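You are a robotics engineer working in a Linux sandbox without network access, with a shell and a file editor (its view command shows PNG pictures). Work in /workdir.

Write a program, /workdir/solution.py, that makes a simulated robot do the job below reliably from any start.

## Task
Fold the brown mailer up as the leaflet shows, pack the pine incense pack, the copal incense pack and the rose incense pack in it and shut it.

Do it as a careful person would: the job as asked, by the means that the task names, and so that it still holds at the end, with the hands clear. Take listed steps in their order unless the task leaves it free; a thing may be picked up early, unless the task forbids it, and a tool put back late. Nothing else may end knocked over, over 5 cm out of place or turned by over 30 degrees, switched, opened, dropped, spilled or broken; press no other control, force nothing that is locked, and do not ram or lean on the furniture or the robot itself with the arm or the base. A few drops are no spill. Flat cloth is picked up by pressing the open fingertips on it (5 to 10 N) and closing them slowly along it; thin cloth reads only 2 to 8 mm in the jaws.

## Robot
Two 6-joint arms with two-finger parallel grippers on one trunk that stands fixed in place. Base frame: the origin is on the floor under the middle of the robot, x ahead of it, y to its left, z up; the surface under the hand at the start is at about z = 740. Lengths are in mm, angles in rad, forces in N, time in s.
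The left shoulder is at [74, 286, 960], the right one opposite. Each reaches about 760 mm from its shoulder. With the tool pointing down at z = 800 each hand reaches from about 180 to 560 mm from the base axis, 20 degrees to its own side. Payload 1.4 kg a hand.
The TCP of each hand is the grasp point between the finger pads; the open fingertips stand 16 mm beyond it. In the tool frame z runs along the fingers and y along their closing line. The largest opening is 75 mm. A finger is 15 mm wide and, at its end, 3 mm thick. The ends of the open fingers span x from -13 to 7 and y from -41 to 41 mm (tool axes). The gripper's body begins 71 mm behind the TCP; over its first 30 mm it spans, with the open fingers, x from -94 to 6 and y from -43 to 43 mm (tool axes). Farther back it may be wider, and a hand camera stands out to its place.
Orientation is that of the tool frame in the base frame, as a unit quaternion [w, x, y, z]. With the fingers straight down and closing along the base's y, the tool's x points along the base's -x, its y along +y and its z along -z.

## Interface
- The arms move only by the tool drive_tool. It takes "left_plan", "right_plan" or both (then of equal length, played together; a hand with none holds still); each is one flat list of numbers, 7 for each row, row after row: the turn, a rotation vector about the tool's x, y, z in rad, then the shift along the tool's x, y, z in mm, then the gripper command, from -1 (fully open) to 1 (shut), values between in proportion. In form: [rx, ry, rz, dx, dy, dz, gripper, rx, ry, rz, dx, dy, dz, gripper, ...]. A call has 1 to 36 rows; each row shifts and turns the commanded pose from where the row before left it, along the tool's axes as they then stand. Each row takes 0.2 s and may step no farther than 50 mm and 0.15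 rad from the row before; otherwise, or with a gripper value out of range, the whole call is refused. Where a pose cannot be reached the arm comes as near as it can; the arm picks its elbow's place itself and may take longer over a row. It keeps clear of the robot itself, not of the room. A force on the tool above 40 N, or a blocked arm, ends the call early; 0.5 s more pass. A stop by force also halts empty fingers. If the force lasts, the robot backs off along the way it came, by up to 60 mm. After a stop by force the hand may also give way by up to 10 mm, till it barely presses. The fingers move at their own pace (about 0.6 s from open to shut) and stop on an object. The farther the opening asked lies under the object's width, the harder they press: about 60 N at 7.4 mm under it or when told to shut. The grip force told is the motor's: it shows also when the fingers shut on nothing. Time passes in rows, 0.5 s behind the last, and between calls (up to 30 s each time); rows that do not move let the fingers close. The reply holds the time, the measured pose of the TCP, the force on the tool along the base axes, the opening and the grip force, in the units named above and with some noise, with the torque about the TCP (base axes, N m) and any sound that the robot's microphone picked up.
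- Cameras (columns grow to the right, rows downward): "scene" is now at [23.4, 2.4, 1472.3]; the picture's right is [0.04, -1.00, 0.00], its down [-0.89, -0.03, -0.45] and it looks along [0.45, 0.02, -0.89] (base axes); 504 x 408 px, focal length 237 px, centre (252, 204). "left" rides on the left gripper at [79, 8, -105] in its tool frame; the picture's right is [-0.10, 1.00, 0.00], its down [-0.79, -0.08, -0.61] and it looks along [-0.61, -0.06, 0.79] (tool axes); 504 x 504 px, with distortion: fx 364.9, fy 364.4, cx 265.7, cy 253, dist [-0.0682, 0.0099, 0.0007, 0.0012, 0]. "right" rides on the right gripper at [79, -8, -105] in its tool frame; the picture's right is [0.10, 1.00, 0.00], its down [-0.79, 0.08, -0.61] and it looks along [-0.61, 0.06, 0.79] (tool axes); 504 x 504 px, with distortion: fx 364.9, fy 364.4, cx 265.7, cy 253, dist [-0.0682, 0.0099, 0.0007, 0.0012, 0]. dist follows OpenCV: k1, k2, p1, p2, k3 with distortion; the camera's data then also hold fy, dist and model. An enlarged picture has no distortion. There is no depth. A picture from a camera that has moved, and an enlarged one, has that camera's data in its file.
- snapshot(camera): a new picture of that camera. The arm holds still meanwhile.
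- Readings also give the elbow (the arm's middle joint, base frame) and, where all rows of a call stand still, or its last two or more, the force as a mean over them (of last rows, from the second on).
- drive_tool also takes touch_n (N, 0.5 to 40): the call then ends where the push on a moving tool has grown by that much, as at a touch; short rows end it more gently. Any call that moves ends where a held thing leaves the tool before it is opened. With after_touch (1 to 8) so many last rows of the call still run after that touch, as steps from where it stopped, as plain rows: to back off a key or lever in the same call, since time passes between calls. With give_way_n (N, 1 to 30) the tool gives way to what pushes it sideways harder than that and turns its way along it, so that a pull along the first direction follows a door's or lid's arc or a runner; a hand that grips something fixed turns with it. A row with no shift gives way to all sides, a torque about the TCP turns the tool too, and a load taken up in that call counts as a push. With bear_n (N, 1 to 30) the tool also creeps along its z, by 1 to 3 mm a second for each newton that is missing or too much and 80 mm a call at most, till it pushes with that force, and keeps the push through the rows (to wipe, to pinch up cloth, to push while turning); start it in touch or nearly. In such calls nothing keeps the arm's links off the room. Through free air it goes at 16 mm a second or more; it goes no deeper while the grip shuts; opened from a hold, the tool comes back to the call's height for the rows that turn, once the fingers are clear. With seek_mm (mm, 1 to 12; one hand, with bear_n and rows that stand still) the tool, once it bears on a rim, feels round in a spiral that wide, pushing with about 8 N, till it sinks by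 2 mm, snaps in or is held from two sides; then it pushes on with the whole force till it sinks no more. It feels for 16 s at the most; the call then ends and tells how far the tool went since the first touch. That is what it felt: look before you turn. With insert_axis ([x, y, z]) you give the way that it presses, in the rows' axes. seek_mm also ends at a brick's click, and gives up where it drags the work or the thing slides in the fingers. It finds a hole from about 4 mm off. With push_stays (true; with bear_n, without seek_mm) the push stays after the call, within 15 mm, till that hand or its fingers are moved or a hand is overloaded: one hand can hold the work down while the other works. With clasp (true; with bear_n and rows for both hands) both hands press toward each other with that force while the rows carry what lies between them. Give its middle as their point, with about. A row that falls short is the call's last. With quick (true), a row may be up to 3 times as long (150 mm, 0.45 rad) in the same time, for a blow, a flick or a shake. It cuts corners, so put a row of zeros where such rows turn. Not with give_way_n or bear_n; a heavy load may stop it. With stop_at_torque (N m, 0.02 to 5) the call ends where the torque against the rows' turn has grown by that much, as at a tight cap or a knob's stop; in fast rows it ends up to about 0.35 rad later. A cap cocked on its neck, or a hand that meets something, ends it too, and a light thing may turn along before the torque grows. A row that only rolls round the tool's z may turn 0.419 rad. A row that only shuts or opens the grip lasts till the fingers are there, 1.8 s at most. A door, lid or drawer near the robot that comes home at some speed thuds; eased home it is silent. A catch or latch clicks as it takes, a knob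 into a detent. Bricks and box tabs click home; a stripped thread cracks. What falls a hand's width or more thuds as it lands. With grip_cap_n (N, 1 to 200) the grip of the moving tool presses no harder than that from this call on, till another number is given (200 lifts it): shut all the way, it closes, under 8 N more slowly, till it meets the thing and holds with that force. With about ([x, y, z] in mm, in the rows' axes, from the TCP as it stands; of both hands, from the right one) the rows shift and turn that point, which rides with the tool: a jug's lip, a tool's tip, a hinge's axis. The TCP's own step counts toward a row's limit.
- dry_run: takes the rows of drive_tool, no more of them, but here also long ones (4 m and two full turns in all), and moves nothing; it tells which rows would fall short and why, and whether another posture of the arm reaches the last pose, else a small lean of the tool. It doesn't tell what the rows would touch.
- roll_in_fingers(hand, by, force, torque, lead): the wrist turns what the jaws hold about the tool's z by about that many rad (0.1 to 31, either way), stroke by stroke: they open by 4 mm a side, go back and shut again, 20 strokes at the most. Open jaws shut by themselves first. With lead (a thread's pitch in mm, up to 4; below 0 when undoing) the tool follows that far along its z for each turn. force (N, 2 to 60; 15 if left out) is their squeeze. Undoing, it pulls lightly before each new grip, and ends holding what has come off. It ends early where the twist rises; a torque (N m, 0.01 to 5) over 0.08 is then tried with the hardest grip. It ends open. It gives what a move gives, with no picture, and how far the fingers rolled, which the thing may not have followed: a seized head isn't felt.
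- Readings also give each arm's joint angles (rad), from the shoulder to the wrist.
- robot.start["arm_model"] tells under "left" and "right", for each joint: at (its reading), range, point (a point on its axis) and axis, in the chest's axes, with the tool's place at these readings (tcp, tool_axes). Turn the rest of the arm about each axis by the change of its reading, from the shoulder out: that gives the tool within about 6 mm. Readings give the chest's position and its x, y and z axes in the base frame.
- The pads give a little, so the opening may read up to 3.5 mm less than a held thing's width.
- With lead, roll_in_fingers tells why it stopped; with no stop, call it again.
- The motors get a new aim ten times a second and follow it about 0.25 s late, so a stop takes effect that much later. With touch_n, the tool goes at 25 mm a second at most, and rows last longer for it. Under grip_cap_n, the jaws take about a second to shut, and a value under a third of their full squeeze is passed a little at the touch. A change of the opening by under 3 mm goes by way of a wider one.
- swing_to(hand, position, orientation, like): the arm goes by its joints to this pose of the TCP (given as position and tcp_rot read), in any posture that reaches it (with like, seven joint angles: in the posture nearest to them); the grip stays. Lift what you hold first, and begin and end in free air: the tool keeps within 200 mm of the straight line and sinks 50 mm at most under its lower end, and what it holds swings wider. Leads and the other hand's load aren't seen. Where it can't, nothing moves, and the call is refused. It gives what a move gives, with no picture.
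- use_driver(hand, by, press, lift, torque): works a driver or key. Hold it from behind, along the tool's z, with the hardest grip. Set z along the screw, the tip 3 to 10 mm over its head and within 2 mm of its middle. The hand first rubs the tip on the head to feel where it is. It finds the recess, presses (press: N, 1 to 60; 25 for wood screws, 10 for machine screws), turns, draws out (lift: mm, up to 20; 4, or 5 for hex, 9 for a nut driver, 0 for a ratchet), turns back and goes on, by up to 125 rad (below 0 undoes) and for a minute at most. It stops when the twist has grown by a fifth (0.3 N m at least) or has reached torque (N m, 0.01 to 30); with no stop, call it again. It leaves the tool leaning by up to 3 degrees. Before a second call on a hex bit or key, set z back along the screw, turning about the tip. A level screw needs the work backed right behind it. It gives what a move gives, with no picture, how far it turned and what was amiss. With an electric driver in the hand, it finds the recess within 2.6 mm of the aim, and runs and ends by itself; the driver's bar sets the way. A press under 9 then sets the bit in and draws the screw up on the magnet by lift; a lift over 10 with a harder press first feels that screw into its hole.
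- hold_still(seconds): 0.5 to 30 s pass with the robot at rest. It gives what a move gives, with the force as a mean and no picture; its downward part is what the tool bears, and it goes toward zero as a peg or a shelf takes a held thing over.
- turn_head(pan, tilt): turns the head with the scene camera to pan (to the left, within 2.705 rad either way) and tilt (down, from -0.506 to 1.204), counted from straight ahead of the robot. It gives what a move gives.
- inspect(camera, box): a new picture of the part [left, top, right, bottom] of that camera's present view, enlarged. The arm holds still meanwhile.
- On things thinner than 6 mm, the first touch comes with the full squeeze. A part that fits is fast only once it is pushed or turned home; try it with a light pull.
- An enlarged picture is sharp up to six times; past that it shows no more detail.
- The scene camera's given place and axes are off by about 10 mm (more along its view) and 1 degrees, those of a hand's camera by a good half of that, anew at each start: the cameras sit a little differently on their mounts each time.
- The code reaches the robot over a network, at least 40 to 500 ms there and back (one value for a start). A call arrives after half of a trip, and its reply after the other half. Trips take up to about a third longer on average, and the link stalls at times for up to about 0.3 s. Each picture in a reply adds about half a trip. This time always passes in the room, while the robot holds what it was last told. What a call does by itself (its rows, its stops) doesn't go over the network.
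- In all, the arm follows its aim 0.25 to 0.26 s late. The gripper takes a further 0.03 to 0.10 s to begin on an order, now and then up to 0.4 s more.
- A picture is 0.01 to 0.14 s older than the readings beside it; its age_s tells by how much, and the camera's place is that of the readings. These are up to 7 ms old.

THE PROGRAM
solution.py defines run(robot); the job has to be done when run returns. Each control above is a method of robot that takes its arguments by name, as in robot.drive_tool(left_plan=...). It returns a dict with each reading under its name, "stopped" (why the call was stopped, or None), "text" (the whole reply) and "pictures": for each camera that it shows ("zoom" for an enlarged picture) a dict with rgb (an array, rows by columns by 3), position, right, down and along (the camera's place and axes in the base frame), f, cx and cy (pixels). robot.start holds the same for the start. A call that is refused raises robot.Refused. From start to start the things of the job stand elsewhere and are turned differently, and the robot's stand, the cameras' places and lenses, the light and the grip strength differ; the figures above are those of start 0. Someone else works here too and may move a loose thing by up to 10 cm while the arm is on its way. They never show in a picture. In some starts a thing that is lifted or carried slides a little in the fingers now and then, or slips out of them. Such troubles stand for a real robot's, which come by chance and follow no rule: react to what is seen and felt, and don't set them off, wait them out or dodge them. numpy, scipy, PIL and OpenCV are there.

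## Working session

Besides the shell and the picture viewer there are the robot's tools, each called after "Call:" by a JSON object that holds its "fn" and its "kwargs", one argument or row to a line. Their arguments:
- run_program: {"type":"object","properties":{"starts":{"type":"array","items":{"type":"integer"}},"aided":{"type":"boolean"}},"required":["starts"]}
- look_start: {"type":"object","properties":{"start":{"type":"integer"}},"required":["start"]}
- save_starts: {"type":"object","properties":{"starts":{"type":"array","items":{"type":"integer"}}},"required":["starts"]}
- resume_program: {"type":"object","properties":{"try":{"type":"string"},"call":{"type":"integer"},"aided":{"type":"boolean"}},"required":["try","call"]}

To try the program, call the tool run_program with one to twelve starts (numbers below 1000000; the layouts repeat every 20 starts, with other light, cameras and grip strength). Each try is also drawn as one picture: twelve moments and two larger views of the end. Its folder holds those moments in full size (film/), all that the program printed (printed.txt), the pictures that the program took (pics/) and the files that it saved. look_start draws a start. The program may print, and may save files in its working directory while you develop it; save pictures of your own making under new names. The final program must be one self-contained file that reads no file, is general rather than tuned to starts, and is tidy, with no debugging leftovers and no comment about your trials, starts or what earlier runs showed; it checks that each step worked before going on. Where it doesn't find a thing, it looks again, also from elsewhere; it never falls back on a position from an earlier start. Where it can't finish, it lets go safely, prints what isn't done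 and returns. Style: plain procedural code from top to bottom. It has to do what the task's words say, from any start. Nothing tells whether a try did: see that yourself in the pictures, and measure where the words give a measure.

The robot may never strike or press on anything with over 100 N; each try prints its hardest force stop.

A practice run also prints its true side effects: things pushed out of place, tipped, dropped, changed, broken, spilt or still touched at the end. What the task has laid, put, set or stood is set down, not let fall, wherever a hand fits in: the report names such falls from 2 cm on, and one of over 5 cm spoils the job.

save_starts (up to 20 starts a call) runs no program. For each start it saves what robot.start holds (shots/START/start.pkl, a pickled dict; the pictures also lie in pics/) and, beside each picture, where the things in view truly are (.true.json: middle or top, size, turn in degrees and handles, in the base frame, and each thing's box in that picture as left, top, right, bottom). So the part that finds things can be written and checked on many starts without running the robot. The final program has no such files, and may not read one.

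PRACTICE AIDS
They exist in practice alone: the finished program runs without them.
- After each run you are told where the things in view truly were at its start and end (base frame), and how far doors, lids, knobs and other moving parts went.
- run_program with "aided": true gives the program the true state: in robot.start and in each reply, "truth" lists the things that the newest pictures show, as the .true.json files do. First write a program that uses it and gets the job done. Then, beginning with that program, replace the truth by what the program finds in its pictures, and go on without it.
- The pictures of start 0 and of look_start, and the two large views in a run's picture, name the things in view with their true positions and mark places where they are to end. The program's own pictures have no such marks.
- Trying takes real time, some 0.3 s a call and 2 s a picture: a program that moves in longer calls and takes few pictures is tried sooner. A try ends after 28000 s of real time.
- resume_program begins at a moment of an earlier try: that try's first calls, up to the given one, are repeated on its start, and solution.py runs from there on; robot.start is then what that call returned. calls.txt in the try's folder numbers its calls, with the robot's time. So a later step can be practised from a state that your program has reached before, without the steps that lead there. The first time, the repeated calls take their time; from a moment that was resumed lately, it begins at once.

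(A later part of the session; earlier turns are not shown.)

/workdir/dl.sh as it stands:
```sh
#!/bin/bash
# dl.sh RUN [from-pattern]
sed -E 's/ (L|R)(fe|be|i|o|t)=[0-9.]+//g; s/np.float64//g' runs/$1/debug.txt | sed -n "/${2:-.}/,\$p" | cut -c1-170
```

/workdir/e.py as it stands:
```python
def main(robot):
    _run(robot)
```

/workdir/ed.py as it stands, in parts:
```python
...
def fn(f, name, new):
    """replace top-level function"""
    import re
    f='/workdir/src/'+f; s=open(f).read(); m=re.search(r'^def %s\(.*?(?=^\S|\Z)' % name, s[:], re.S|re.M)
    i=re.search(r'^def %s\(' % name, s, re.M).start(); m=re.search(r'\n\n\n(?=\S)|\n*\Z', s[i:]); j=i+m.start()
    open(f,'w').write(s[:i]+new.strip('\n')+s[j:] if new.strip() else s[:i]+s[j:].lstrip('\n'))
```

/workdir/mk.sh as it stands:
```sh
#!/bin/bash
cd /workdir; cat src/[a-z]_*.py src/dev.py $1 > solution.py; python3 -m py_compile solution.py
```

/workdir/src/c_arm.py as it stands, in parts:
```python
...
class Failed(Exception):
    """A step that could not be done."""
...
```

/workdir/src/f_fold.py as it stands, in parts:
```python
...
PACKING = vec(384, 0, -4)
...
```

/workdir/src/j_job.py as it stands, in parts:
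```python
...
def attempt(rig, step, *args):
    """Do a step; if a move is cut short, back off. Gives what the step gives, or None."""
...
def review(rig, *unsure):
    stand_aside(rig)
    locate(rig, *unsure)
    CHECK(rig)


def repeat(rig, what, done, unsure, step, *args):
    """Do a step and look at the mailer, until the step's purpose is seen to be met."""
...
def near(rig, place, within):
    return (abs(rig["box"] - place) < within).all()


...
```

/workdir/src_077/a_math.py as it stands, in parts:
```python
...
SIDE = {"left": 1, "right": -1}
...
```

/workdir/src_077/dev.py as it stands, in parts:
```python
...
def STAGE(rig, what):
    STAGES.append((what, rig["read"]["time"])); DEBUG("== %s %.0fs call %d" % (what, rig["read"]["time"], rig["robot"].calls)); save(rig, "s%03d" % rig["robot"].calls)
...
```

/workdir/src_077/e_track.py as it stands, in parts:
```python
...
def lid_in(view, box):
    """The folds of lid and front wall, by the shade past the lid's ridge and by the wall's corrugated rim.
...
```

```bash
cd /workdir && cat src/h_pack.py src/d_cal.py; cat fake.py ef.py
```

```text
# ---------------------------------------------------------------- moving packs

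PACK_GRIP = 14.0
PACK_OFFSET = 10.0
PACK_GAP = 56.0


def pack_goal(hand, place, lean, height, gap, back=0.0):
    """Jaws across a pack, the camera on the robot's side, the hand leaning back along the pack."""
    heading = (place[2] + 20 * SIDE[hand] + 90) % 180 - 90 - 20 * SIDE[hand]
    return in_room((*place[:2], heading), (PACK_OFFSET - back, 0, height)), rz(heading) @ ry(-lean) @ DOWN, gap, NO_FORCE


def lean_for(hand, *places):
    """The least lean with which a hand reaches packs at all these places; None if there is none."""
    for lean in sorted(range(-24, 52, 4), key=abs):
        if all(reachable(hand, pack_goal(hand, place, lean, height, 0.0)) for place in places for height in (4, 95)):
            return lean


def holds_pack(rig, hand):
    return abs(rig["read"][hand + "_opening"] - PACK[1]) < 6


def pick_pack(rig, hand, place, lean):
    """Pick a pack up if the hand's camera finds it at or near the place where it was seen."""
    for _ in range(2):
        travel(rig, pause=1, **{hand: pack_goal(hand, place, lean, 90, PACK_GAP, 40)})
        view = look(rig, hand)
        seen, match = fit_pack(view, pack_map(view), place)
        seen = by_far_end(view, seen)
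        DEBUG("   pack", place, lean, seen - place, "%.2f" % match)
        if match < 0.4:
            return False
        if abs(seen - place).max() < 20:
            break
        place = seen
    else:
        return False
    drive(rig, 160, **{hand: [pack_goal(hand, seen, lean, 30, PACK_GAP)]})
    settle(rig, hand)
    drive(rig, 100, **{hand: [pack_goal(hand, seen, lean, 4, PACK_GAP)]})
    grip(rig, hand, 0.0, PACK_GRIP)
    gap = 0.0 if holds_pack(rig, hand) else PACK_GAP
    drive(rig, 140, pause=1, **{hand: [pack_goal(hand, seen, lean, height, gap) for height in (4, 70)]})
    return holds_pack(rig, hand)


def lay_pack(rig, hand, place, lean):
    drive(rig, 180, **{hand: [pack_goal(hand, place, lean, 60, 0.0), pack_goal(hand, place, lean, 26, 0.0)]})
    settle(rig, hand)
    drive(rig, 80, **{hand: [pack_goal(hand, place, lean, 4, 0.0)]})
    grip(rig, hand, 50.0)
    drive(rig, 180, **{hand: [pack_goal(hand, place, lean, 90, 50.0)]})
    rig["packs"].append(place)


def move_pack(rig, hand, place, target):
    lean = lean_for(hand, place, target)
    if lean is not None and pick_pack(rig, hand, place, lean):
        lay_pack(rig, hand, target, lean)
        return True


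def patch(place, *outline):
    """The cells of the table's plan inside an outline that is given in a place's axes."""
    corners = (in_room(place, np.c_[np.array(outline), np.zeros(len(outline))]) - PLAN[0, 0])[:, :2] / PLAN_STEP
    return cv2.fillPoly(np.zeros(PLAN.shape[:2], np.uint8), [np.round(corners).astype(np.int32)], 1) > 0


def oblong(place, length, width):
    return patch(place, *[(x * length / 2, y * width / 2) for x, y in ((1, 1), (1, -1), (-1, -1), (-1, 1))])


def grown(cells, by):
    return cv2.distanceTransform((~cells).astype(np.uint8), cv2.DIST_L2, 3) * PLAN_STEP <= by


def blank_patch(box, up_to=300):
    half = HALF_OUTLINE[HALF_OUTLINE[:, 0] < up_to]
    return patch(box, *half, *half[::-1] * (1, -1))


def strange_things(rig, view, packs):
    """Where something else than bare table, the mailer or a pack is seen."""
    r, g, b = off_green(view)
    bare = plan_of(view, ((abs(r - g) < 0.11) & (abs(r - b) < 0.16) & (g < 0.55)) | (shadow_of(view, rig["box"], rig["folds"]) > 0), 0, 0) > 0.5
    for place in packs:
        bare |= oblong(place, PACK[0] + 16, PACK[1] + 16)
    strange = grown(~grown(bare, 9), 9)
    hidden = PLAN[0, :, 0] < 216
    strange[:, hidden] = strange[:, [hidden.sum()]]
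    return strange


def working_room(start, y, slack):
    """The part of the table that the blank sweeps if it is folded at this y; with the low hands' part, less some slack."""
    aslant, straight = vec(ASLANT[0], y, ASLANT[1]), vec(STRAIGHT, y, 0)
    legs = ((start, aslant, 300), (aslant, aslant * (1, 1, 0), 120), (aslant * (1, 1, 0), straight, 120))
    swept = np.any([blank_patch(a + (b - a) * share, up_to) for a, b, up_to in legs for share in np.linspace(0, 1, 9)], 0)
    hands = oblong(straight - (20, 0, 0), 70, 580) | oblong((415, y + 270, 0), 120, 150) | grown(oblong(TURNED, 8, 8), 140)
    hands |= oblong(PACKING + (60, 0, 0), 190, 400)
    return swept, swept | ~grown(~hands, slack)


def free_spots(hand, place, taken, room):
    """Where to lay a pack, for each of some headings: far from the working room, clear of what is taken, within easy reach."""
    clear = cv2.distanceTransform((~room).astype(np.uint8), cv2.DIST_L2, 3) * PLAN_STEP
    away = np.linalg.norm((PLAN - shoulder(hand))[..., :2], axis=-1)
    far = np.linalg.norm(PLAN[..., :2] - place[:2], axis=-1)
    middle, spots = PLAN[30, 30], []
    for heading in (0, -15, 15, -30, 30):
        body = oblong((*middle[:2], heading), PACK[0] + 4, PACK[1] + 4)[:61, :61].astype(np.uint8)
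        jaws = body | oblong((*middle[:2], heading), 60, PACK_GAP + 14)[:61, :61]
        margin = cv2.erode(clear, body)
        cost = 0.8 * np.maximum(away - 495, 0) + 0.5 * np.maximum(290 - PLAN[..., 0], 0) + 0.03 * far + 0.2 * abs(heading) - np.minimum(margin, 70)
        cost[(margin < 8) | (cv2.dilate(taken.astype(np.uint8), jaws) > 0) | (PLAN[..., 0] < 230) | (away > 600)] = np.inf
        best = ((cost.flat[k], vec(*PLAN.reshape(-1, 3)[k, :2], heading)) for k in np.argsort(cost, None)[:12] if cost.flat[k] < np.inf)
        spots += islice((spot for spot in best if lean_for(hand, place, spot[1]) is not None), 1)
    return [spot for _, spot in sorted(spots, key=lambda spot: spot[0])]


def hand_for(rig, place):
    return "left" if place[1] > rig["box"][1] else "right"


def pack_moves(rig, packs, taken, room, thrifty):
    """The moves that take the packs out of the working room, in their order; None if they find no place."""
    if not packs:
        return []
    place, hand = packs[0], hand_for(rig, packs[0])
    if thrifty and not (oblong(place, PACK[0] + 6, PACK[1] + 6) & room).any():
        return pack_moves(rig, packs[1:], taken | oblong(place, *PACK[:2] + 8), room, thrifty)
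    for spot in free_spots(hand, place, np.any([taken] + [oblong(other, *PACK[:2] + 8) for other in packs[1:]], 0), room):
        later = pack_moves(rig, packs[1:], taken | oblong(spot, *PACK[:2] + 8), room, thrifty)
        if later is not None:
            return [(hand, place, spot)] + later


def plan_room(rig, view, packs, slack):
    """The handiest y at which the blank can be folded, and the moves of packs that this takes; None if there is none."""
    strange, plans = strange_things(rig, view, packs), []
    packs = sorted(packs, key=lambda place: (place[1] > rig["box"][1], -abs(place[1] - rig["box"][1])))
    for y in np.arange(-80, 71, 10.0):
        swept, room = working_room(rig["box"], y, slack)
        trouble = 0.25 * abs(y - np.clip(rig["box"][1] + 20, -40, 20)) + (swept & strange & ~grown(blank_patch(rig["box"]), 12)).sum()
        for thrifty in (True, False):
            moves = pack_moves(rig, packs, strange, room, thrifty)
            if moves is not None:
                plans.append((trouble + sum(8 + 3 * max(abs(lean_for(hand, spot)) - 12, 0) for hand, _, spot in moves), y, moves))
    return min(plans, key=lambda plan: plan[0])[1:] if plans else None


def find_packs(rig, count):
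    """The head's view of the table and the packs that lie outside the mailer; a second look is made with the arms elsewhere."""
    for wider in (0, 60):
        travel(rig, pause=1, **{hand: park_pose(hand, wider) for hand in SIDE})
        view = look_down(rig, vec(400, rig["box"][1], TABLE), 600)
        packs = [place for place in packs_in(view, rig["packs"]) if (abs(in_box(rig["box"], (*place[:2], 0))[:2]) > (85, 135)).any()][:count]
        if len(packs) == count:
            rig["packs"] = list(packs)
            break
    return view, packs


def slid_in_hand(rig, hand, lean):
    """How far a held pack has slid away from the camera, along its length."""
    tip, R, _, _ = pack_goal(hand, vec(0, 0, 0), lean, 4, 0.0)
    place, axes = true_mount(hand, rig["cal"][hand])
    view = dict(look(rig, hand), p=tip + R @ (place - TIP), R=R @ axes)
    DEBUG("   in hand", by_far_end(view, vec(0, 0, 0)))
    return by_far_end(view, vec(0, 0, 0))[0]


def in_tray(rig, hand, lean, along, height, gap=0.0, press=0):
    """Jaws across the tray; the hand leans towards the front wall, so that its wrist keeps clear of the upright lid."""
    R = mirrored_axes(hand, ry(-19) @ rz(-90) @ ry(-lean) @ DOWN)
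    return box_goal(rig, mirrored(hand, (5, along, height)), R, gap, vec(0, 0, -press))


def put_pack(rig, hand, place, lean, layer):
    """Take a held pack round the lid's wing and lay it on those in the tray; if the way is barred, back where it was."""
    level = np.clip(lean, -8, 16)
    low, high = CARD + PACK[2] * layer + (15, 11, 11)[layer], 108 + 80 * sin(abs(lean - level))
    u, v, _ = in_box(rig["box"], rig["goal"][hand][0])
    start = lifted(rig["goal"][hand], 100)
    clear = moved(rig, hand, start, (0, max(290 - abs(v), 0) * (u > -70), 0))
    beside = moved(rig, hand, above(in_tray(rig, hand, level, 0, low), high), (-40, 270, 0))
    try:
        drive(rig, 180, **{hand: [start, clear]})
        travel(rig, 180, 1, **{hand: beside})
        if not holds_pack(rig, hand):
            return False
        inside = in_tray(rig, hand, level, slid_in_hand(rig, hand, lean) - PACK_OFFSET, low)
        drive(rig, 160, **{hand: [moved(rig, hand, above(inside, high), (-25, 0, 0)), above(inside, high)]})
        settle(rig, hand)
        if not holds_pack(rig, hand):
            drive(rig, 180, **{hand: [beside]})
            return False
        drive(rig, 90, **{hand: [inside]})
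    except Stopped:
        drive(rig, 120, **{hand: [lifted(rig["goal"][hand], high), beside, clear]})
        lay_pack(rig, hand, place, lean)
        return False
    DEBUG("   put", tip_in_box(rig, hand), rig["read"][hand + "_opening"], live(rig))
    held = holds_pack(rig, hand)
    grip(rig, hand, 43.0)
    out = above(rig["goal"][hand], 104)
    drive(rig, 140, **{hand: [out, moved(rig, hand, out, (-40, 0, 0)), moved(rig, hand, out, (-50, 200, 20))]})
    return held


def packs_in_tray(rig):
    """Count the packs in the tray by the height at which a fingertip meets them."""
    over = above(in_tray(rig, "left", 0, 0, 56), 104)
    beside = moved(rig, "left", over, (-40, 220, 0))
    travel(rig, left=beside)
    drive(rig, 180, left=[moved(rig, "left", over, (-25, 0, 0)), over])
    for count in (3, 2, 1, 0):
        drive(rig, 50, left=[in_tray(rig, "left", 0, 0, max(PACK[2] * count - 6, 4))])
        if tip_in_box(rig, "left")[2] > PACK[2] * count - 2 and rig["read"]["left_force"][2] > 4:
            break
    drive(rig, 140, left=[over, moved(rig, "left", over, (-40, 0, 0)), beside])
    return count
# ---------------------------------------------------------------- finding the blank, calibrating on it

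def find_blank(rig):
    """The flat blank's place; the head camera's own pose is corrected on it."""
    _, box = search_blank(view_of(rig["robot"].snapshot(camera="scene")["pictures"]["scene"]))
    rig["scene"] = np.zeros(6)
    wide = look_down(rig, in_room(box, (70, 0, 0)), 330)
    box, _ = fit_blank(wide, box, (20, 12, 8))
    views = [wide] + [look_down(rig, in_room(box, at), 150) for at in ((0, 150, 0), (0, -150, 0), (170, 0, 0))]
    x = np.zeros(6)
    for reach in (14, 7, 3, 3):
        edges = [outline_edges(shifted(view, x), box, reach) for view in views]
        x = least_squares(lambda x: np.concatenate([edge_misses(shifted(v, x), box, e) for v, e in zip(views, edges)]),
                          x, loss="cauchy", f_scale=reach / 6, x_scale=[0.01] * 3 + [3] * 3).x
    rig["scene"] = x
    return box


def calibration_poses(hand, box, count):
    """Varied hand poses whose camera looks at the blank, in an order that is quick to go through."""
    rng, poses = np.random.default_rng(0), []
    for _ in range(20000):
        R = rot(rng.uniform(-1, 1, 3) * (0.8, 0.8, 0)) @ rz(rng.uniform(-110, 110)) @ DOWN
        tip = vec(rng.uniform(240, 470), box[1] / 2 + SIDE[hand] * rng.uniform(-120, 240), TABLE + rng.uniform(60, 130))
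        camera, sight = tip + R @ (79, 0, -121), R @ unit((-0.45, 0, 0.89))
        if sight[2] > -0.65 or camera[2] < TABLE + 180 or (tip + R @ (-94, 0, -87))[0] > 540:
            continue
        spot = in_box(box, camera + sight * (TABLE - camera[2]) / sight[2])
        if np.hypot(spot[0] - 40, spot[1]) < 130 and room_margin(tip, R) > 35 and reach_margin(hand, tip - R @ TIP, R) > 0.15:
            poses.append((tip, R, 75.0, NO_FORCE))
        if len(poses) == count:
            break
    order = [park_pose(hand)]
    while poses:
        order.append(poses.pop(int(np.argmin([rows_needed(order[-1], pose, 220) for pose in poses]))))
    return order[1:]


def calibrate(rig, hand, box):
    """Measure an arm's errors by looking at the blank from many poses."""
    sightings, cal = [], np.zeros(22)
    rig["cal"][hand] = cal
    restart_from_here(rig, hand, 75.0)
    for pose in calibration_poses(hand, box, 13):
        travel(rig, pause=1, **{hand: pose})
        read = view_of(rig["robot"].snapshot(camera=hand)["pictures"][hand])
        view = true_view(hand, cal, read)
        found = fit_camera(view, box, len(sightings) < 4)
        if found:
            sightings.append((read, *sighting(view, box, found[1], found[0])))
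            if len(sightings) in (1, 2, 4, 7):
                cal, _ = fit_arm(hand, cal, sightings)
    travel(rig, **{hand: park_pose(hand)})
    if len(sightings) < 7:
        return False
    rig["cal"][hand], misses = fit_arm(hand, cal, sightings, fingertip_pixels([s[0] for s in sightings]))
    rig["goal"][hand] = (*tip_pose(rig, hand), 75.0, NO_FORCE)
    DEBUG(hand, len(sightings), "rms %.2f" % misses.std(), np.degrees(rig["cal"][hand][:6]), misses[-4:])
    return misses.std() < 2.5


def centre_on_arms(rig):
    """Shift the room's axes so that the robot stands where it says it does."""
    shift = (rig["cal"]["left"][13:15] + rig["cal"]["right"][13:15]) / 2
    rig["box"][:2] -= shift
    rig["scene"][3:5] -= shift
    for hand in SIDE:
        rig["cal"][hand][13:15] -= shift
        restart_from_here(rig, hand, 75.0)


def survey(rig):
    """Find the blank and calibrate both arms; again if the blank has been moved meanwhile."""
    travel(rig, **{hand: park_pose(hand) for hand in SIDE})
    for _ in range(3):
        box = find_blank(rig)
        done = all(calibrate(rig, hand, box) for hand in SIDE)
        again, matches = fit_blank(look_down(rig, in_room(box, (70, 0, 0)), 330), box, (6, 3))
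        DEBUG("box", box, again, matches, rig["read"]["time"])
        if done and matches > 100 and abs(again - box).max() < 1.5:
            rig["box"] = box
            return centre_on_arms(rig)
    raise Failed("the blank could not be measured")
"""Offline run of solution.py against a perfect robot: reports reach, arm-arm, room and panel clearance."""
import sys, numpy as np, runpy, clr, cv2
from scipy.spatial.transform import Rotation
G = runpy.run_path('solution.py'); g = G['run'].__globals__
def capsules(hand, gap):
    s = clr.SIDE[hand]; h = gap / 2; L = []
    for k in (-1, 1):
        L += [('fs', 6, (2, k*(h+2), 14), (-2, k*(h+10), -55), 4), ('fb', 6, (-3, k*(h+2), 14), (-70, k*(h+10), -62), 4), ('rail', 6, (-44+k*34, -28, -86), (-44+k*34, 28, -86), 12)]
    L += [('motor', 6, (-44, 0, -105), (-44, 0, -150), 28), ('stalk', 6, (-10, 0, -135), (80, 8*s, -115), 5), ('cam', 6, (80, 8*s, -115), (80, 8*s, -115), 20),
          ('j5', 3, (-40, 0, 583), (-110, 0, 583), 41), ('l4', 3, (-80, 0, 583), (-40, 0, 509), 30), ('j4', 2, (-40, -12, 509), (-40, 12, 509), 42), ('fore', 2, (-40, 0, 509), (-40, 0, 310), 35),
          ('upper', 1, (20, 0, 0), (20, 0, 264), 35)]
    return L
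def cloud(hand, p, R, gap):
    P, r, N = [], [], []
    for d in np.arange(10, 88, 7.):
        th = np.interp(d, [0, 30, 65, 87], [2.5, 6.5, 25, 29])
        for x in np.linspace(6, -(6 + .84 * d), int(3 + d / 8)):
            for y in (gap / 2, gap / 2 + th):
                for k in (-1, 1): P.append((x, k * y, 16 - d)); r.append(0); N.append('finger%d' % d)
    for x in np.linspace(-90, 2, 9):
        for y in np.linspace(-39, 39, 8):
            for z in (-75, -97): P.append((x, y, z)); r.append(4); N.append('rail')
    P = list(np.array(P) @ R.T + p); C = [c for c in capsules(hand, gap) if c[0] not in ('fs', 'fb', 'rail', 'upper')]
    A, B, rr = clr.world(hand, p, R, C)
    for a, b, q, c in zip(A, B, rr, C):
        for t in np.linspace(0, 1, 6): P.append(a + (b - a) * t); r.append(q); N.append(c[0])
    return np.array(P), np.array(r), N
SIGNED = []
def panel_dist(P, folds, name):
    R, t = g['placing'](folds, name); L = (P - t) @ R; O = np.array(g['PANELS'][name][3], float); a = O; b = np.roll(O, -1, 0); d = b - a
    rel = L[:, None, :2] - a; s = np.clip((rel * d).sum(-1) / (d * d).sum(-1), 0, 1); e = np.linalg.norm(rel - s[..., None] * d, axis=-1).min(1)
    cross = ((a[:, 1] > L[:, None, 1]) != (b[:, 1] > L[:, None, 1])) & (L[:, None, 0] < a[:, 0] + (L[:, None, 1] - a[:, 1]) * d[:, 0] / (d[:, 1] + 1e-12))
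    e[cross.sum(1) % 2 == 1] = 0
    d = np.hypot(e, L[:, 2] - 1.5) - 1.5
    return np.where((e == 0) & (L[:, 2] < 1.5), L[:, 2] - 3, d) if name in SIGNED else d
def check(pose, gap, box=None, folds=None):
    W = {h: clr.world(h, *pose[h], capsules(h, gap[h])) for h in pose}; o = {}
    if len(W) == 2:
        a, b = W['left'], W['right']; d = clr.segdist(a[0], a[1], b[0], b[1]) - a[2][:, None] - b[2][None]
        i, j = np.unravel_index(d.argmin(), d.shape); N = [c[0] for c in capsules('left', 0)]
        o['arms'] = (d.min(), N[i] + '-' + N[j])
    for h in pose:
        q = clr.joints_for(h, *pose[h]); m = np.minimum(q - clr.JOINT_LOW, clr.JOINT_HIGH - q); m[2] = min(m[2], q[2] - 0.3)
        o[h[0] + 'reach'] = (np.degrees(m.min()), 'J%d' % (m.argmin() + 1))
        P, r, N = cloud(h, *pose[h], gap[h])
        d = np.maximum(P[:, 0] - 160, P[:, 2] - 850) - r; o[h[0] + 'plate'] = (d.min(), N[d.argmin()])
        d = np.maximum(P[:, 1] + 400, P[:, 2] - 782) - r; o[h[0] + 'rack'] = (d.min(), N[d.argmin()])
        body = np.array([n[:6] != 'finger' or int(n[6:]) > 40 for n in N])
        d = np.where(body, P[:, 2] - 740 - r, 99); o[h[0] + 'table'] = (d.min(), N[d.argmin()])
        if folds is not None:
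            Pb = g['in_box'](box, P); best = (99, '')
            for name in g['PANELS']:
                if name == 'floor': continue
                d = np.where(body, panel_dist(Pb, folds, name) - r, 99)
                if d.min() < best[0]: best = (d.min(), N[d.argmin()] + '/' + name)
            o[h[0] + 'panel'] = best
    return o
LIM = dict(rrack=12, arms=8, lreach=6, rreach=6, lplate=10, rplate=10, ltable=18, rtable=18, lpanel=4, rpanel=4)
class Fake:
    class Refused(Exception): pass
    def __init__(s):
        s.pose = {h: (g['park_pose'](h)[0] + (0, 0, 16), g['park_pose'](h)[1]) for h in clr.SIDE}; s.gap = {h: 75. for h in clr.SIDE}; s.t = 0; s.n = 0; s.rig = None; s.pinch = None
        s.start = s.reply(); s.known = []
    def reply(s):
        r = {'stopped': None, 'text': 'time', 'time': s.t}
        for h, (p, R) in s.pose.items():
            x, y, z, w = Rotation.from_matrix(R).as_quat()
            r.update({h + '_position': p, h + '_tcp_rot': [w, x, y, z], h + '_force': [0, 0, 0], h + '_ft_torque': [0, 0, 0], h + '_opening': s.gap[h], h + '_grasp_force': 0})
        return r
    def report(s, checks):
        s.n += 1; bad = []
        for k, lim in LIM.items():
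            v = min([(*c[k], i) for i, c in enumerate(checks) if k in c], default=(99,))
            if v[0] < lim and not (v[1].startswith('finger') and v[1].endswith('/front') and v[0] > -2): bad.append('%s %.0f %s @%d/%d' % (k, *v, len(checks)))
        if bad:
            f = sys._getframe(); L = []
            while f:
                if f.f_code.co_filename == 'solution.py' and f.f_code.co_name not in ('drive', 'settle', 'drive_held'): L.append('%s:%d' % (f.f_code.co_name, f.f_lineno))
                f = f.f_back
            key = (L[0].split(':')[0], [b.split()[0] for b in bad]); val = min(float(b.split()[1]) for b in bad)
            if key != getattr(s, 'last', (0, 0))[0] or val < s.last[1] - 3: print('  ??', ' '.join(L[:2]), '|', '; '.join(bad)); s.last = key, val
    def folds_at(s, plans):
        best = (6, s.rig['folds'])
        for h in plans:
            tip = s.pose[h][0] + s.pose[h][1] @ (0, 0, 16)
            for p, f in s.known:
                if np.linalg.norm(p - tip) < best[0]: best = (np.linalg.norm(p - tip), f)
        return best[1] if best[0] < 6 or not s.known else None
    def drive_tool(s, left_plan=None, right_plan=None, **k):
        plans = {h: np.reshape(p, (-1, 7)) for h, p in (('left', left_plan), ('right', right_plan)) if p is not None}; C = []
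        if 'grip_cap_n' in k: s.pinch = next(iter(plans)) if k['grip_cap_n'] < 19 else None
        for i in range(len(next(iter(plans.values())))):
            for h, rows in plans.items():
                p, R = s.pose[h]; r = rows[i]; s.pose[h] = (p + R @ r[3:6], R @ clr.rot(r[:3])); s.gap[h] = (1 - r[6]) * 37.5
                if s.pinch and s.gap[h] < 1 and h == s.pinch: s.gap[h] = 66.
                if np.linalg.norm(r[:3]) > .15 or np.linalg.norm(r[3:6]) > 50: print('  ?? row too long', r)
            C.append(check(s.pose, s.gap, s.rig['box'], None if 66. in s.gap.values() else s.folds_at(plans))); s.t += .2
        for h in plans:
            goal = s.rig['goal'][h]
            if goal[3].any():
                o = check({h: s.command(dict(s.rig, cal={h: np.zeros(22)}), h, goal)}, s.gap)
                C[-1].update({k: (v[0], v[1] + '*') for k, v in o.items() if k[1:] in ('plate', 'reach') and v[0] < C[-1][k][0]})
        s.report(C); s.t += .7; return s.reply()
    def snapshot(s, camera): return {}
    def hold_still(s, seconds): s.t += seconds; return s.reply()
def setup(box):
    R = Fake()
    def cached(robot):
        rig = {"robot": R, "read": R.start, "cal": {h: np.zeros(22) for h in clr.SIDE}, "goal": {}, "aim": {}, "trim": {}, "folds": dict(g['FLAT']), "clicks": 0, "view": None, "packs": [], "box": np.array(box, float)}
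        for h in clr.SIDE: g['restart_from_here'](rig, h, 75.)
        R.rig = rig; return rig
    def loaded(robot, path):
        import pickle; rig = cached(robot); old = pickle.load(open('/workdir/runs/' + path + '.pkl', 'rb'))[0]
        for k in ('folds', 'box', 'hold', 'goal'):
            if k in old: rig[k] = old[k]
        for h in clr.SIDE:
            t, Rr = rig['goal'][h][:2]; R.pose[h] = rig['aim'][h] = (t - Rr @ (0, 0, 16), Rr); R.gap[h] = rig['goal'][h][2]
        rig['read'] = R.reply(); return rig
    def resumed(robot, start, box, **folds):
        rig = cached(robot); rig['box'] = np.array(box, float); rig['folds'].update({k.replace('_', ' '): v for k, v in folds.items()}); return rig
    g.update(resumed=resumed)
    none = lambda *a, **k: None; g.update(by_far_end=lambda v,p:p, lid_in=lambda v,b,L=[81]:{'lid':92,'front':(L.append(90),L[-2])[1]}, look_down=none, look=none, pack_map=none, fit_pack=lambda v, l, p, *a: (p, 1.0))
    g.update(cached=cached, truth=lambda *a, **k: {}, state=none, save=none, sync=none, locate=none, PEEK=none, focus=none, live=none, learn=none, load=lambda r, p: (loaded(r, p), {}), DEBUG=none, CHECK=none, ALARM=none, STAGE=lambda rig,w: print('==',w,round(R.t)))
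    g.update(make_room=lambda rig: float(sys.argv[4]), holds_pack=lambda *a: True)
    left=[np.array(p,float) for p in ((556,float(sys.argv[4])-280,15),(544,float(sys.argv[4])-216,30),(270,float(sys.argv[4])+350,15))] if len(sys.argv)>4 else []
    def find_packs(rig,n):
        g['travel'](rig,**{h:g['park_pose'](h) for h in clr.SIDE}); return None,left[3-n:]
    _grip=g['grip']; g['grip']=lambda rig,h,gap,cap=200: max(_grip(rig,h,gap,cap),3.)
    _roll=g['roll_side']; g['roll_side']=lambda *a: _roll(*a) or True
    g['find_packs']=find_packs; g['next_pack']=lambda v,p: p[0]; g['slid_in_hand']=lambda *a: 0.
    _sb=g['square_back']
    def square_back(rig): _sb(rig); rig['folds']['back']=90.
    g['square_back']=square_back
    g['within_reach'] = lambda hand, p, R: (p, R)
    _sf=g['square_front']
    def square_front(rig):
        rig['folds'].update(front=76.)
        try: _sf(rig)
        except g['Stopped']: rig['folds']['front']=90.; g['keep_front'](rig,'right')
    g['square_front']=square_front
    R.command = g['command_for']; g['command_for'] = lambda rig, hand, goal: (goal[0] - goal[1] @ (0, 0, 16), goal[1])
    return R
def watch(R):
    pg, rg, dh, dr = g['push_goal'], g['roll_goal'], g['drive_held'], g['drive']; seen = []
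    def push_goal(rig, folds, *a, **k):
        r = pg(rig, folds, *a, **k); seen.append((r[0], {n: max(v, rig['folds'][n]) for n, v in folds.items()})); return r
    def roll_goal(*a, **k):
        r = rg(*a, **k); seen.append((r[0][0], r[1])); return r
    def drive_held(rig, speed, hand, path, **k):
        R.known = [x for x in seen if any(x[0] is p[0] for p in path)]; r = dh(rig, speed, hand, path, **k); R.known = []; return r
    g.update(push_goal=push_goal, roll_goal=roll_goal, drive_held=drive_held)
if __name__ == '__main__':
    R = setup([float(a) for a in sys.argv[1:4]] or (365, 0, 0)); watch(R)
    G['main'](R); print('fake ok, %.0f s, %d calls' % (R.t, R.n))
def main(robot):
    rig = cached(robot)
    for _, stage in JOB[1:]: stage(rig)
```

```bash
cd /workdir && ./dl.sh 077_start148 "lowering" | cut -c1-260
```

```text
== lowering the lid 833s call 447
   cradle (8, 66) [7.8 0.2 5.7] 66.1 B=87.6 F=82.5 Lw=94.9 LID=7.7 Rw=93.3 TUCK=65.6 | 375 -1 742 yaw -93 tilt 1
   cradle (14, 82) [ 6.5 -0.2  8.1] 66.1 B=88.1 F=82.5 Lw=94.9 LID=12.2 Rw=93.3 TUCK=80.3 | 375 -1 743 yaw -93 tilt 1
   cradle (17, 98) [3.8 0.4 7.2] 66.1 B=90.4 F=82.4 Lw=94.9 LID=14.2 Rw=105.6 TUCK=93.8 | 375 -1 741 yaw -93 tilt 0
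   cradle (20, 116) [2.3 0.3 7.7] 48.1 B=90.7 F=82.4 Lw=94.9 LID=15.2 Rw=106.0 TUCK=111.3 | 375 -1 741 yaw -93 tilt 0
   cradle (27, 119) [0.1 1.1 4.3] 48.7 B=90.8 F=82.3 Lw=94.9 LID=24.1 Rw=106.2 TUCK=114.4 | 376 -1 741 yaw -93 tilt 0
   cradle (36, 120) [ 3.9  1.6 -3.3] 45.8 B=91.0 F=82.3 Lw=90.0 LID=13.4 Rw=88.7 TUCK=138.6 | 357 0 741 yaw -93 tilt 0
   cradle (45, 120) [ -3.9   4.3 -12.3] 49.0 B=90.7 F=82.2 Lw=90.0 LID=14.5 Rw=88.7 TUCK=132.6 | 341 4 741 yaw -93 tilt 0
   cradle (53, 119) [ -5.8   3.8 -12.9] 56.8 B=90.8 F=82.1 Lw=90.0 LID=11.8 Rw=88.7 TUCK=98.8 | 332 4 741 yaw -93 tilt 0
   cradle (60, 116) [ -1.2   3.4 -10.2] 56.8 B=90.7 F=82.1 Lw=90.0 LID=12.6 Rw=88.7 TUCK=99.9 | 331 4 741 yaw -93 tilt 0
   lid 63 [-5.3  1.7 -9.5] B=87.3 F=82.0 Lw=90.0 LID=-0.7 Rw=88.7 TUCK=98.1 | 319 2 742 yaw -93 tilt 0
   lid 70 [-3.   0.6 -5.7] B=84.9 F=81.9 Lw=90.0 LID=7.3 Rw=88.7 TUCK=84.6 | 318 1 741 yaw -93 tilt 0
   lid 84 [ 2.7 -0.7  3.3] B=84.8 F=81.9 Lw=90.0 LID=8.2 Rw=88.7 TUCK=84.3 | 318 1 742 yaw -93 tilt 1
   lid 90 [14.3 -1.8  3.6] B=84.4 F=81.9 Lw=90.0 LID=20.6 Rw=88.7 TUCK=84.3 | 319 1 750 yaw -93 tilt 11
      live B=84.3 F=81.8 Lw=90.0 LID=8.6 Rw=88.7 TUCK=74.9 | 317 1 741 yaw -93 tilt 0
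   locate [-10.8  -0.1   0.7] {'back': 84, 'lid': 88} missed 0.101
   locate [-15.8   1.1   1.1] {'back': 79, 'lid': 87} missed 0.134
FAILED the mailer isn't seen in the shape that it should have ([('lowering the lid', 833.2)], ['shut_lid:2062', 'repeat:1907', 'review:1896', 'locate:885'])
```

```bash
cd /workdir && cat > /tmp/p1.py <<'EOF'
from ed import *
fn('j_job.py','shut_lid','''def lid_is_down(rig):
    """Look whether the lid lies on the tray or still stands up."""
    try:
        rig["folds"].update(back=90.0, lid=88.0, tuck=90.0)
        review(rig)
    except Failed:
        rig["folds"].update(lid=10.0, tuck=60.0)
        review(rig, "lid", "tuck")
    return rig["folds"]["lid"] > 60


def shut_lid(rig):
    for _ in range(3):
        STAGE(rig, "lowering the lid")
        attempt(rig, lower_lid)
        if lid_is_down(rig):
            break
        repeat(rig, "turning the tray back", lambda: near(rig, PACKING, (20, 25, 9)), (), turn_back)
        review(rig, "left wing", "right wing")
    for presses, upright in enumerate((90, 82, 80, 77)):
        seen = lid_in(rig["view"], rig["box"])
        STAGE(rig, "front %s" % seen)
        if seen is None or seen["lid"] < 74:
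            raise Failed("the tuck flap didn't go in behind the front wall")
        if seen["lid"] > 87 and seen["front"] > upright:
            return
        if presses < 3:
            attempt(rig, press_front)
            for side in SIDE:
                attempt(rig, press_side, side)
            review(rig)
    raise Failed("the lid doesn't stay shut")
''')
EOF
cat ed.py; python3 /tmp/p1.py 2>&1 || PYTHONPATH=. python3 /tmp/p1.py; ./mk.sh ef.py && time python3 fake.py 300 -20 0 0 | tail -50
```

```text
def sub(f, a, b, n=1):
    f='/workdir/src/'+f; s=open(f).read(); assert a in s, (f,a); open(f,'w').write(s.replace(a,b,n))
def fn(f, name, new):
    """replace top-level function"""
    import re
    f='/workdir/src/'+f; s=open(f).read(); m=re.search(r'^def %s\(.*?(?=^\S|\Z)' % name, s[:], re.S|re.M)
    i=re.search(r'^def %s\(' % name, s, re.M).start(); m=re.search(r'\n\n\n(?=\S)|\n*\Z', s[i:]); j=i+m.start()
    open(f,'w').write(s[:i]+new.strip('\n')+s[j:] if new.strip() else s[:i]+s[j:].lstrip('\n'))
  ?? roll_side:1254 fold_side:1987 | lpanel 0 finger45/left outer @28/29
  ?? roll_side:1261 fold_side:1987 | lpanel -9 j5/tuck @6/7
  ?? roll_side:1263 fold_side:1987 | lpanel -20 j5/tuck @0/2
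== folding the right side 249
  ?? push_ear:1222 fold_side:1983 | rpanel 3 finger52/right wing @1/2
  ?? push_fold:1119 push_ear:1223 | rpanel 3 finger52/right wing @0/10
  ?? roll_side:1254 fold_side:1987 | rpanel 0 finger45/right outer @28/29
  ?? roll_side:1261 fold_side:1987 | rpanel -9 j5/tuck @6/7
  ?? roll_side:1263 fold_side:1987 | rpanel -20 j5/tuck @0/2
== squaring the walls 313
  ?? prop_lid:1313 square_walls:2013 | lpanel -5 rail/tuck @0/4
  ?? carry:1346 square_walls:2016 | rpanel -25 j5/tuck @14/15
  ?? square_back:1365 square_walls:2017 | lreach -4 J4 @3/4
  ?? square_back:1369 square_walls:2017 | lreach -8 J4* @1/2
== turning the tray back 388
  ?? carry:1346 turn_back:2027 | lpanel -18 cam/lid @10/21
  ?? keep_front:1279 carry:1349 | lpanel 3 j5/tuck @2/4
  ?? leave_front:1338 turn_back:2028 | lpanel 3 j5/tuck @0/6
== pack 0 416
== pack 1 442
== pack 2 467
== tops 496
  ?? travel:631 press_side:1726 | rpanel 1 rail/tuck @9/13
== folding the right wing 517
  ?? fold_wing:1778 with_front_held:1748 | rpanel 2 finger73/right wing @3/4
  ?? grip:619 fold_wing:1779 | rpanel 2 rail/right wing @0/2
  ?? fold_wing:1781 with_front_held:1748 | rpanel 2 finger66/right wing @0/6
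== folding the left wing 548
  ?? travel:631 fold_wing:1774 | lreach -2 J4 @14/15
  ?? fold_wing:1775 with_front_held:1748 | lreach -2 J4 @0/1
  ?? fold_wing:1778 with_front_held:1748 | lpanel 2 finger73/left wing @3/4
  ?? grip:619 fold_wing:1779 | lpanel 2 rail/left wing @0/2
  ?? fold_wing:1781 with_front_held:1748 | lpanel 2 finger80/left wing @0/6
  ?? fold_wing:1784 with_front_held:1748 | lreach 3 J6 @1/2
  ?? with_front_held:1750 attempt:1901 | lreach 3 J6 @0/9
  ?? stand_aside:999 review:1908 | lreach 3 J6 @0/2
== folding the tuck flap 578
  ?? fold_tuck:1808 with_front_held:1748 | lreach 5 J5 @2/10
  ?? fold_tuck:1808 with_front_held:1748 | lreach -15 J4 @8/10
== lowering the lid 618
  ?? travel:631 lower_lid:1853 | lreach -0 J6 @17/18
  ?? lower_lid:1854 attempt:1901 | lreach -0 J6 @0/2
  ?? lower_lid:1857 attempt:1901 | lreach -0 J6 @0/2; rpanel 0 finger59/tuck @1/2
  ?? lower_lid:1857 attempt:1901 | lreach -0 J6 @0/1
  ?? lower_lid:1860 attempt:1901 | lreach -0 J6 @0/4; rpanel -1 rail/tuck @3/4
  ?? lower_lid:1860 attempt:1901 | lreach -0 J6 @0/3; rpanel -5 rail/tuck @2/3
  ?? stand_aside:999 review:1908 | lreach -0 J6 @0/5
== front {'lid': 92, 'front': 81} 646
== front {'lid': 92, 'front': 90} 685
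fake ok, 685 s, 376 calls
real	0m41.360s
user	0m41.108s
sys	0m0.104s
```

```bash
cd /workdir && ./mk.sh e.py && rm -rf src_078 && cp -r src src_078
```

```text
(no output)
```

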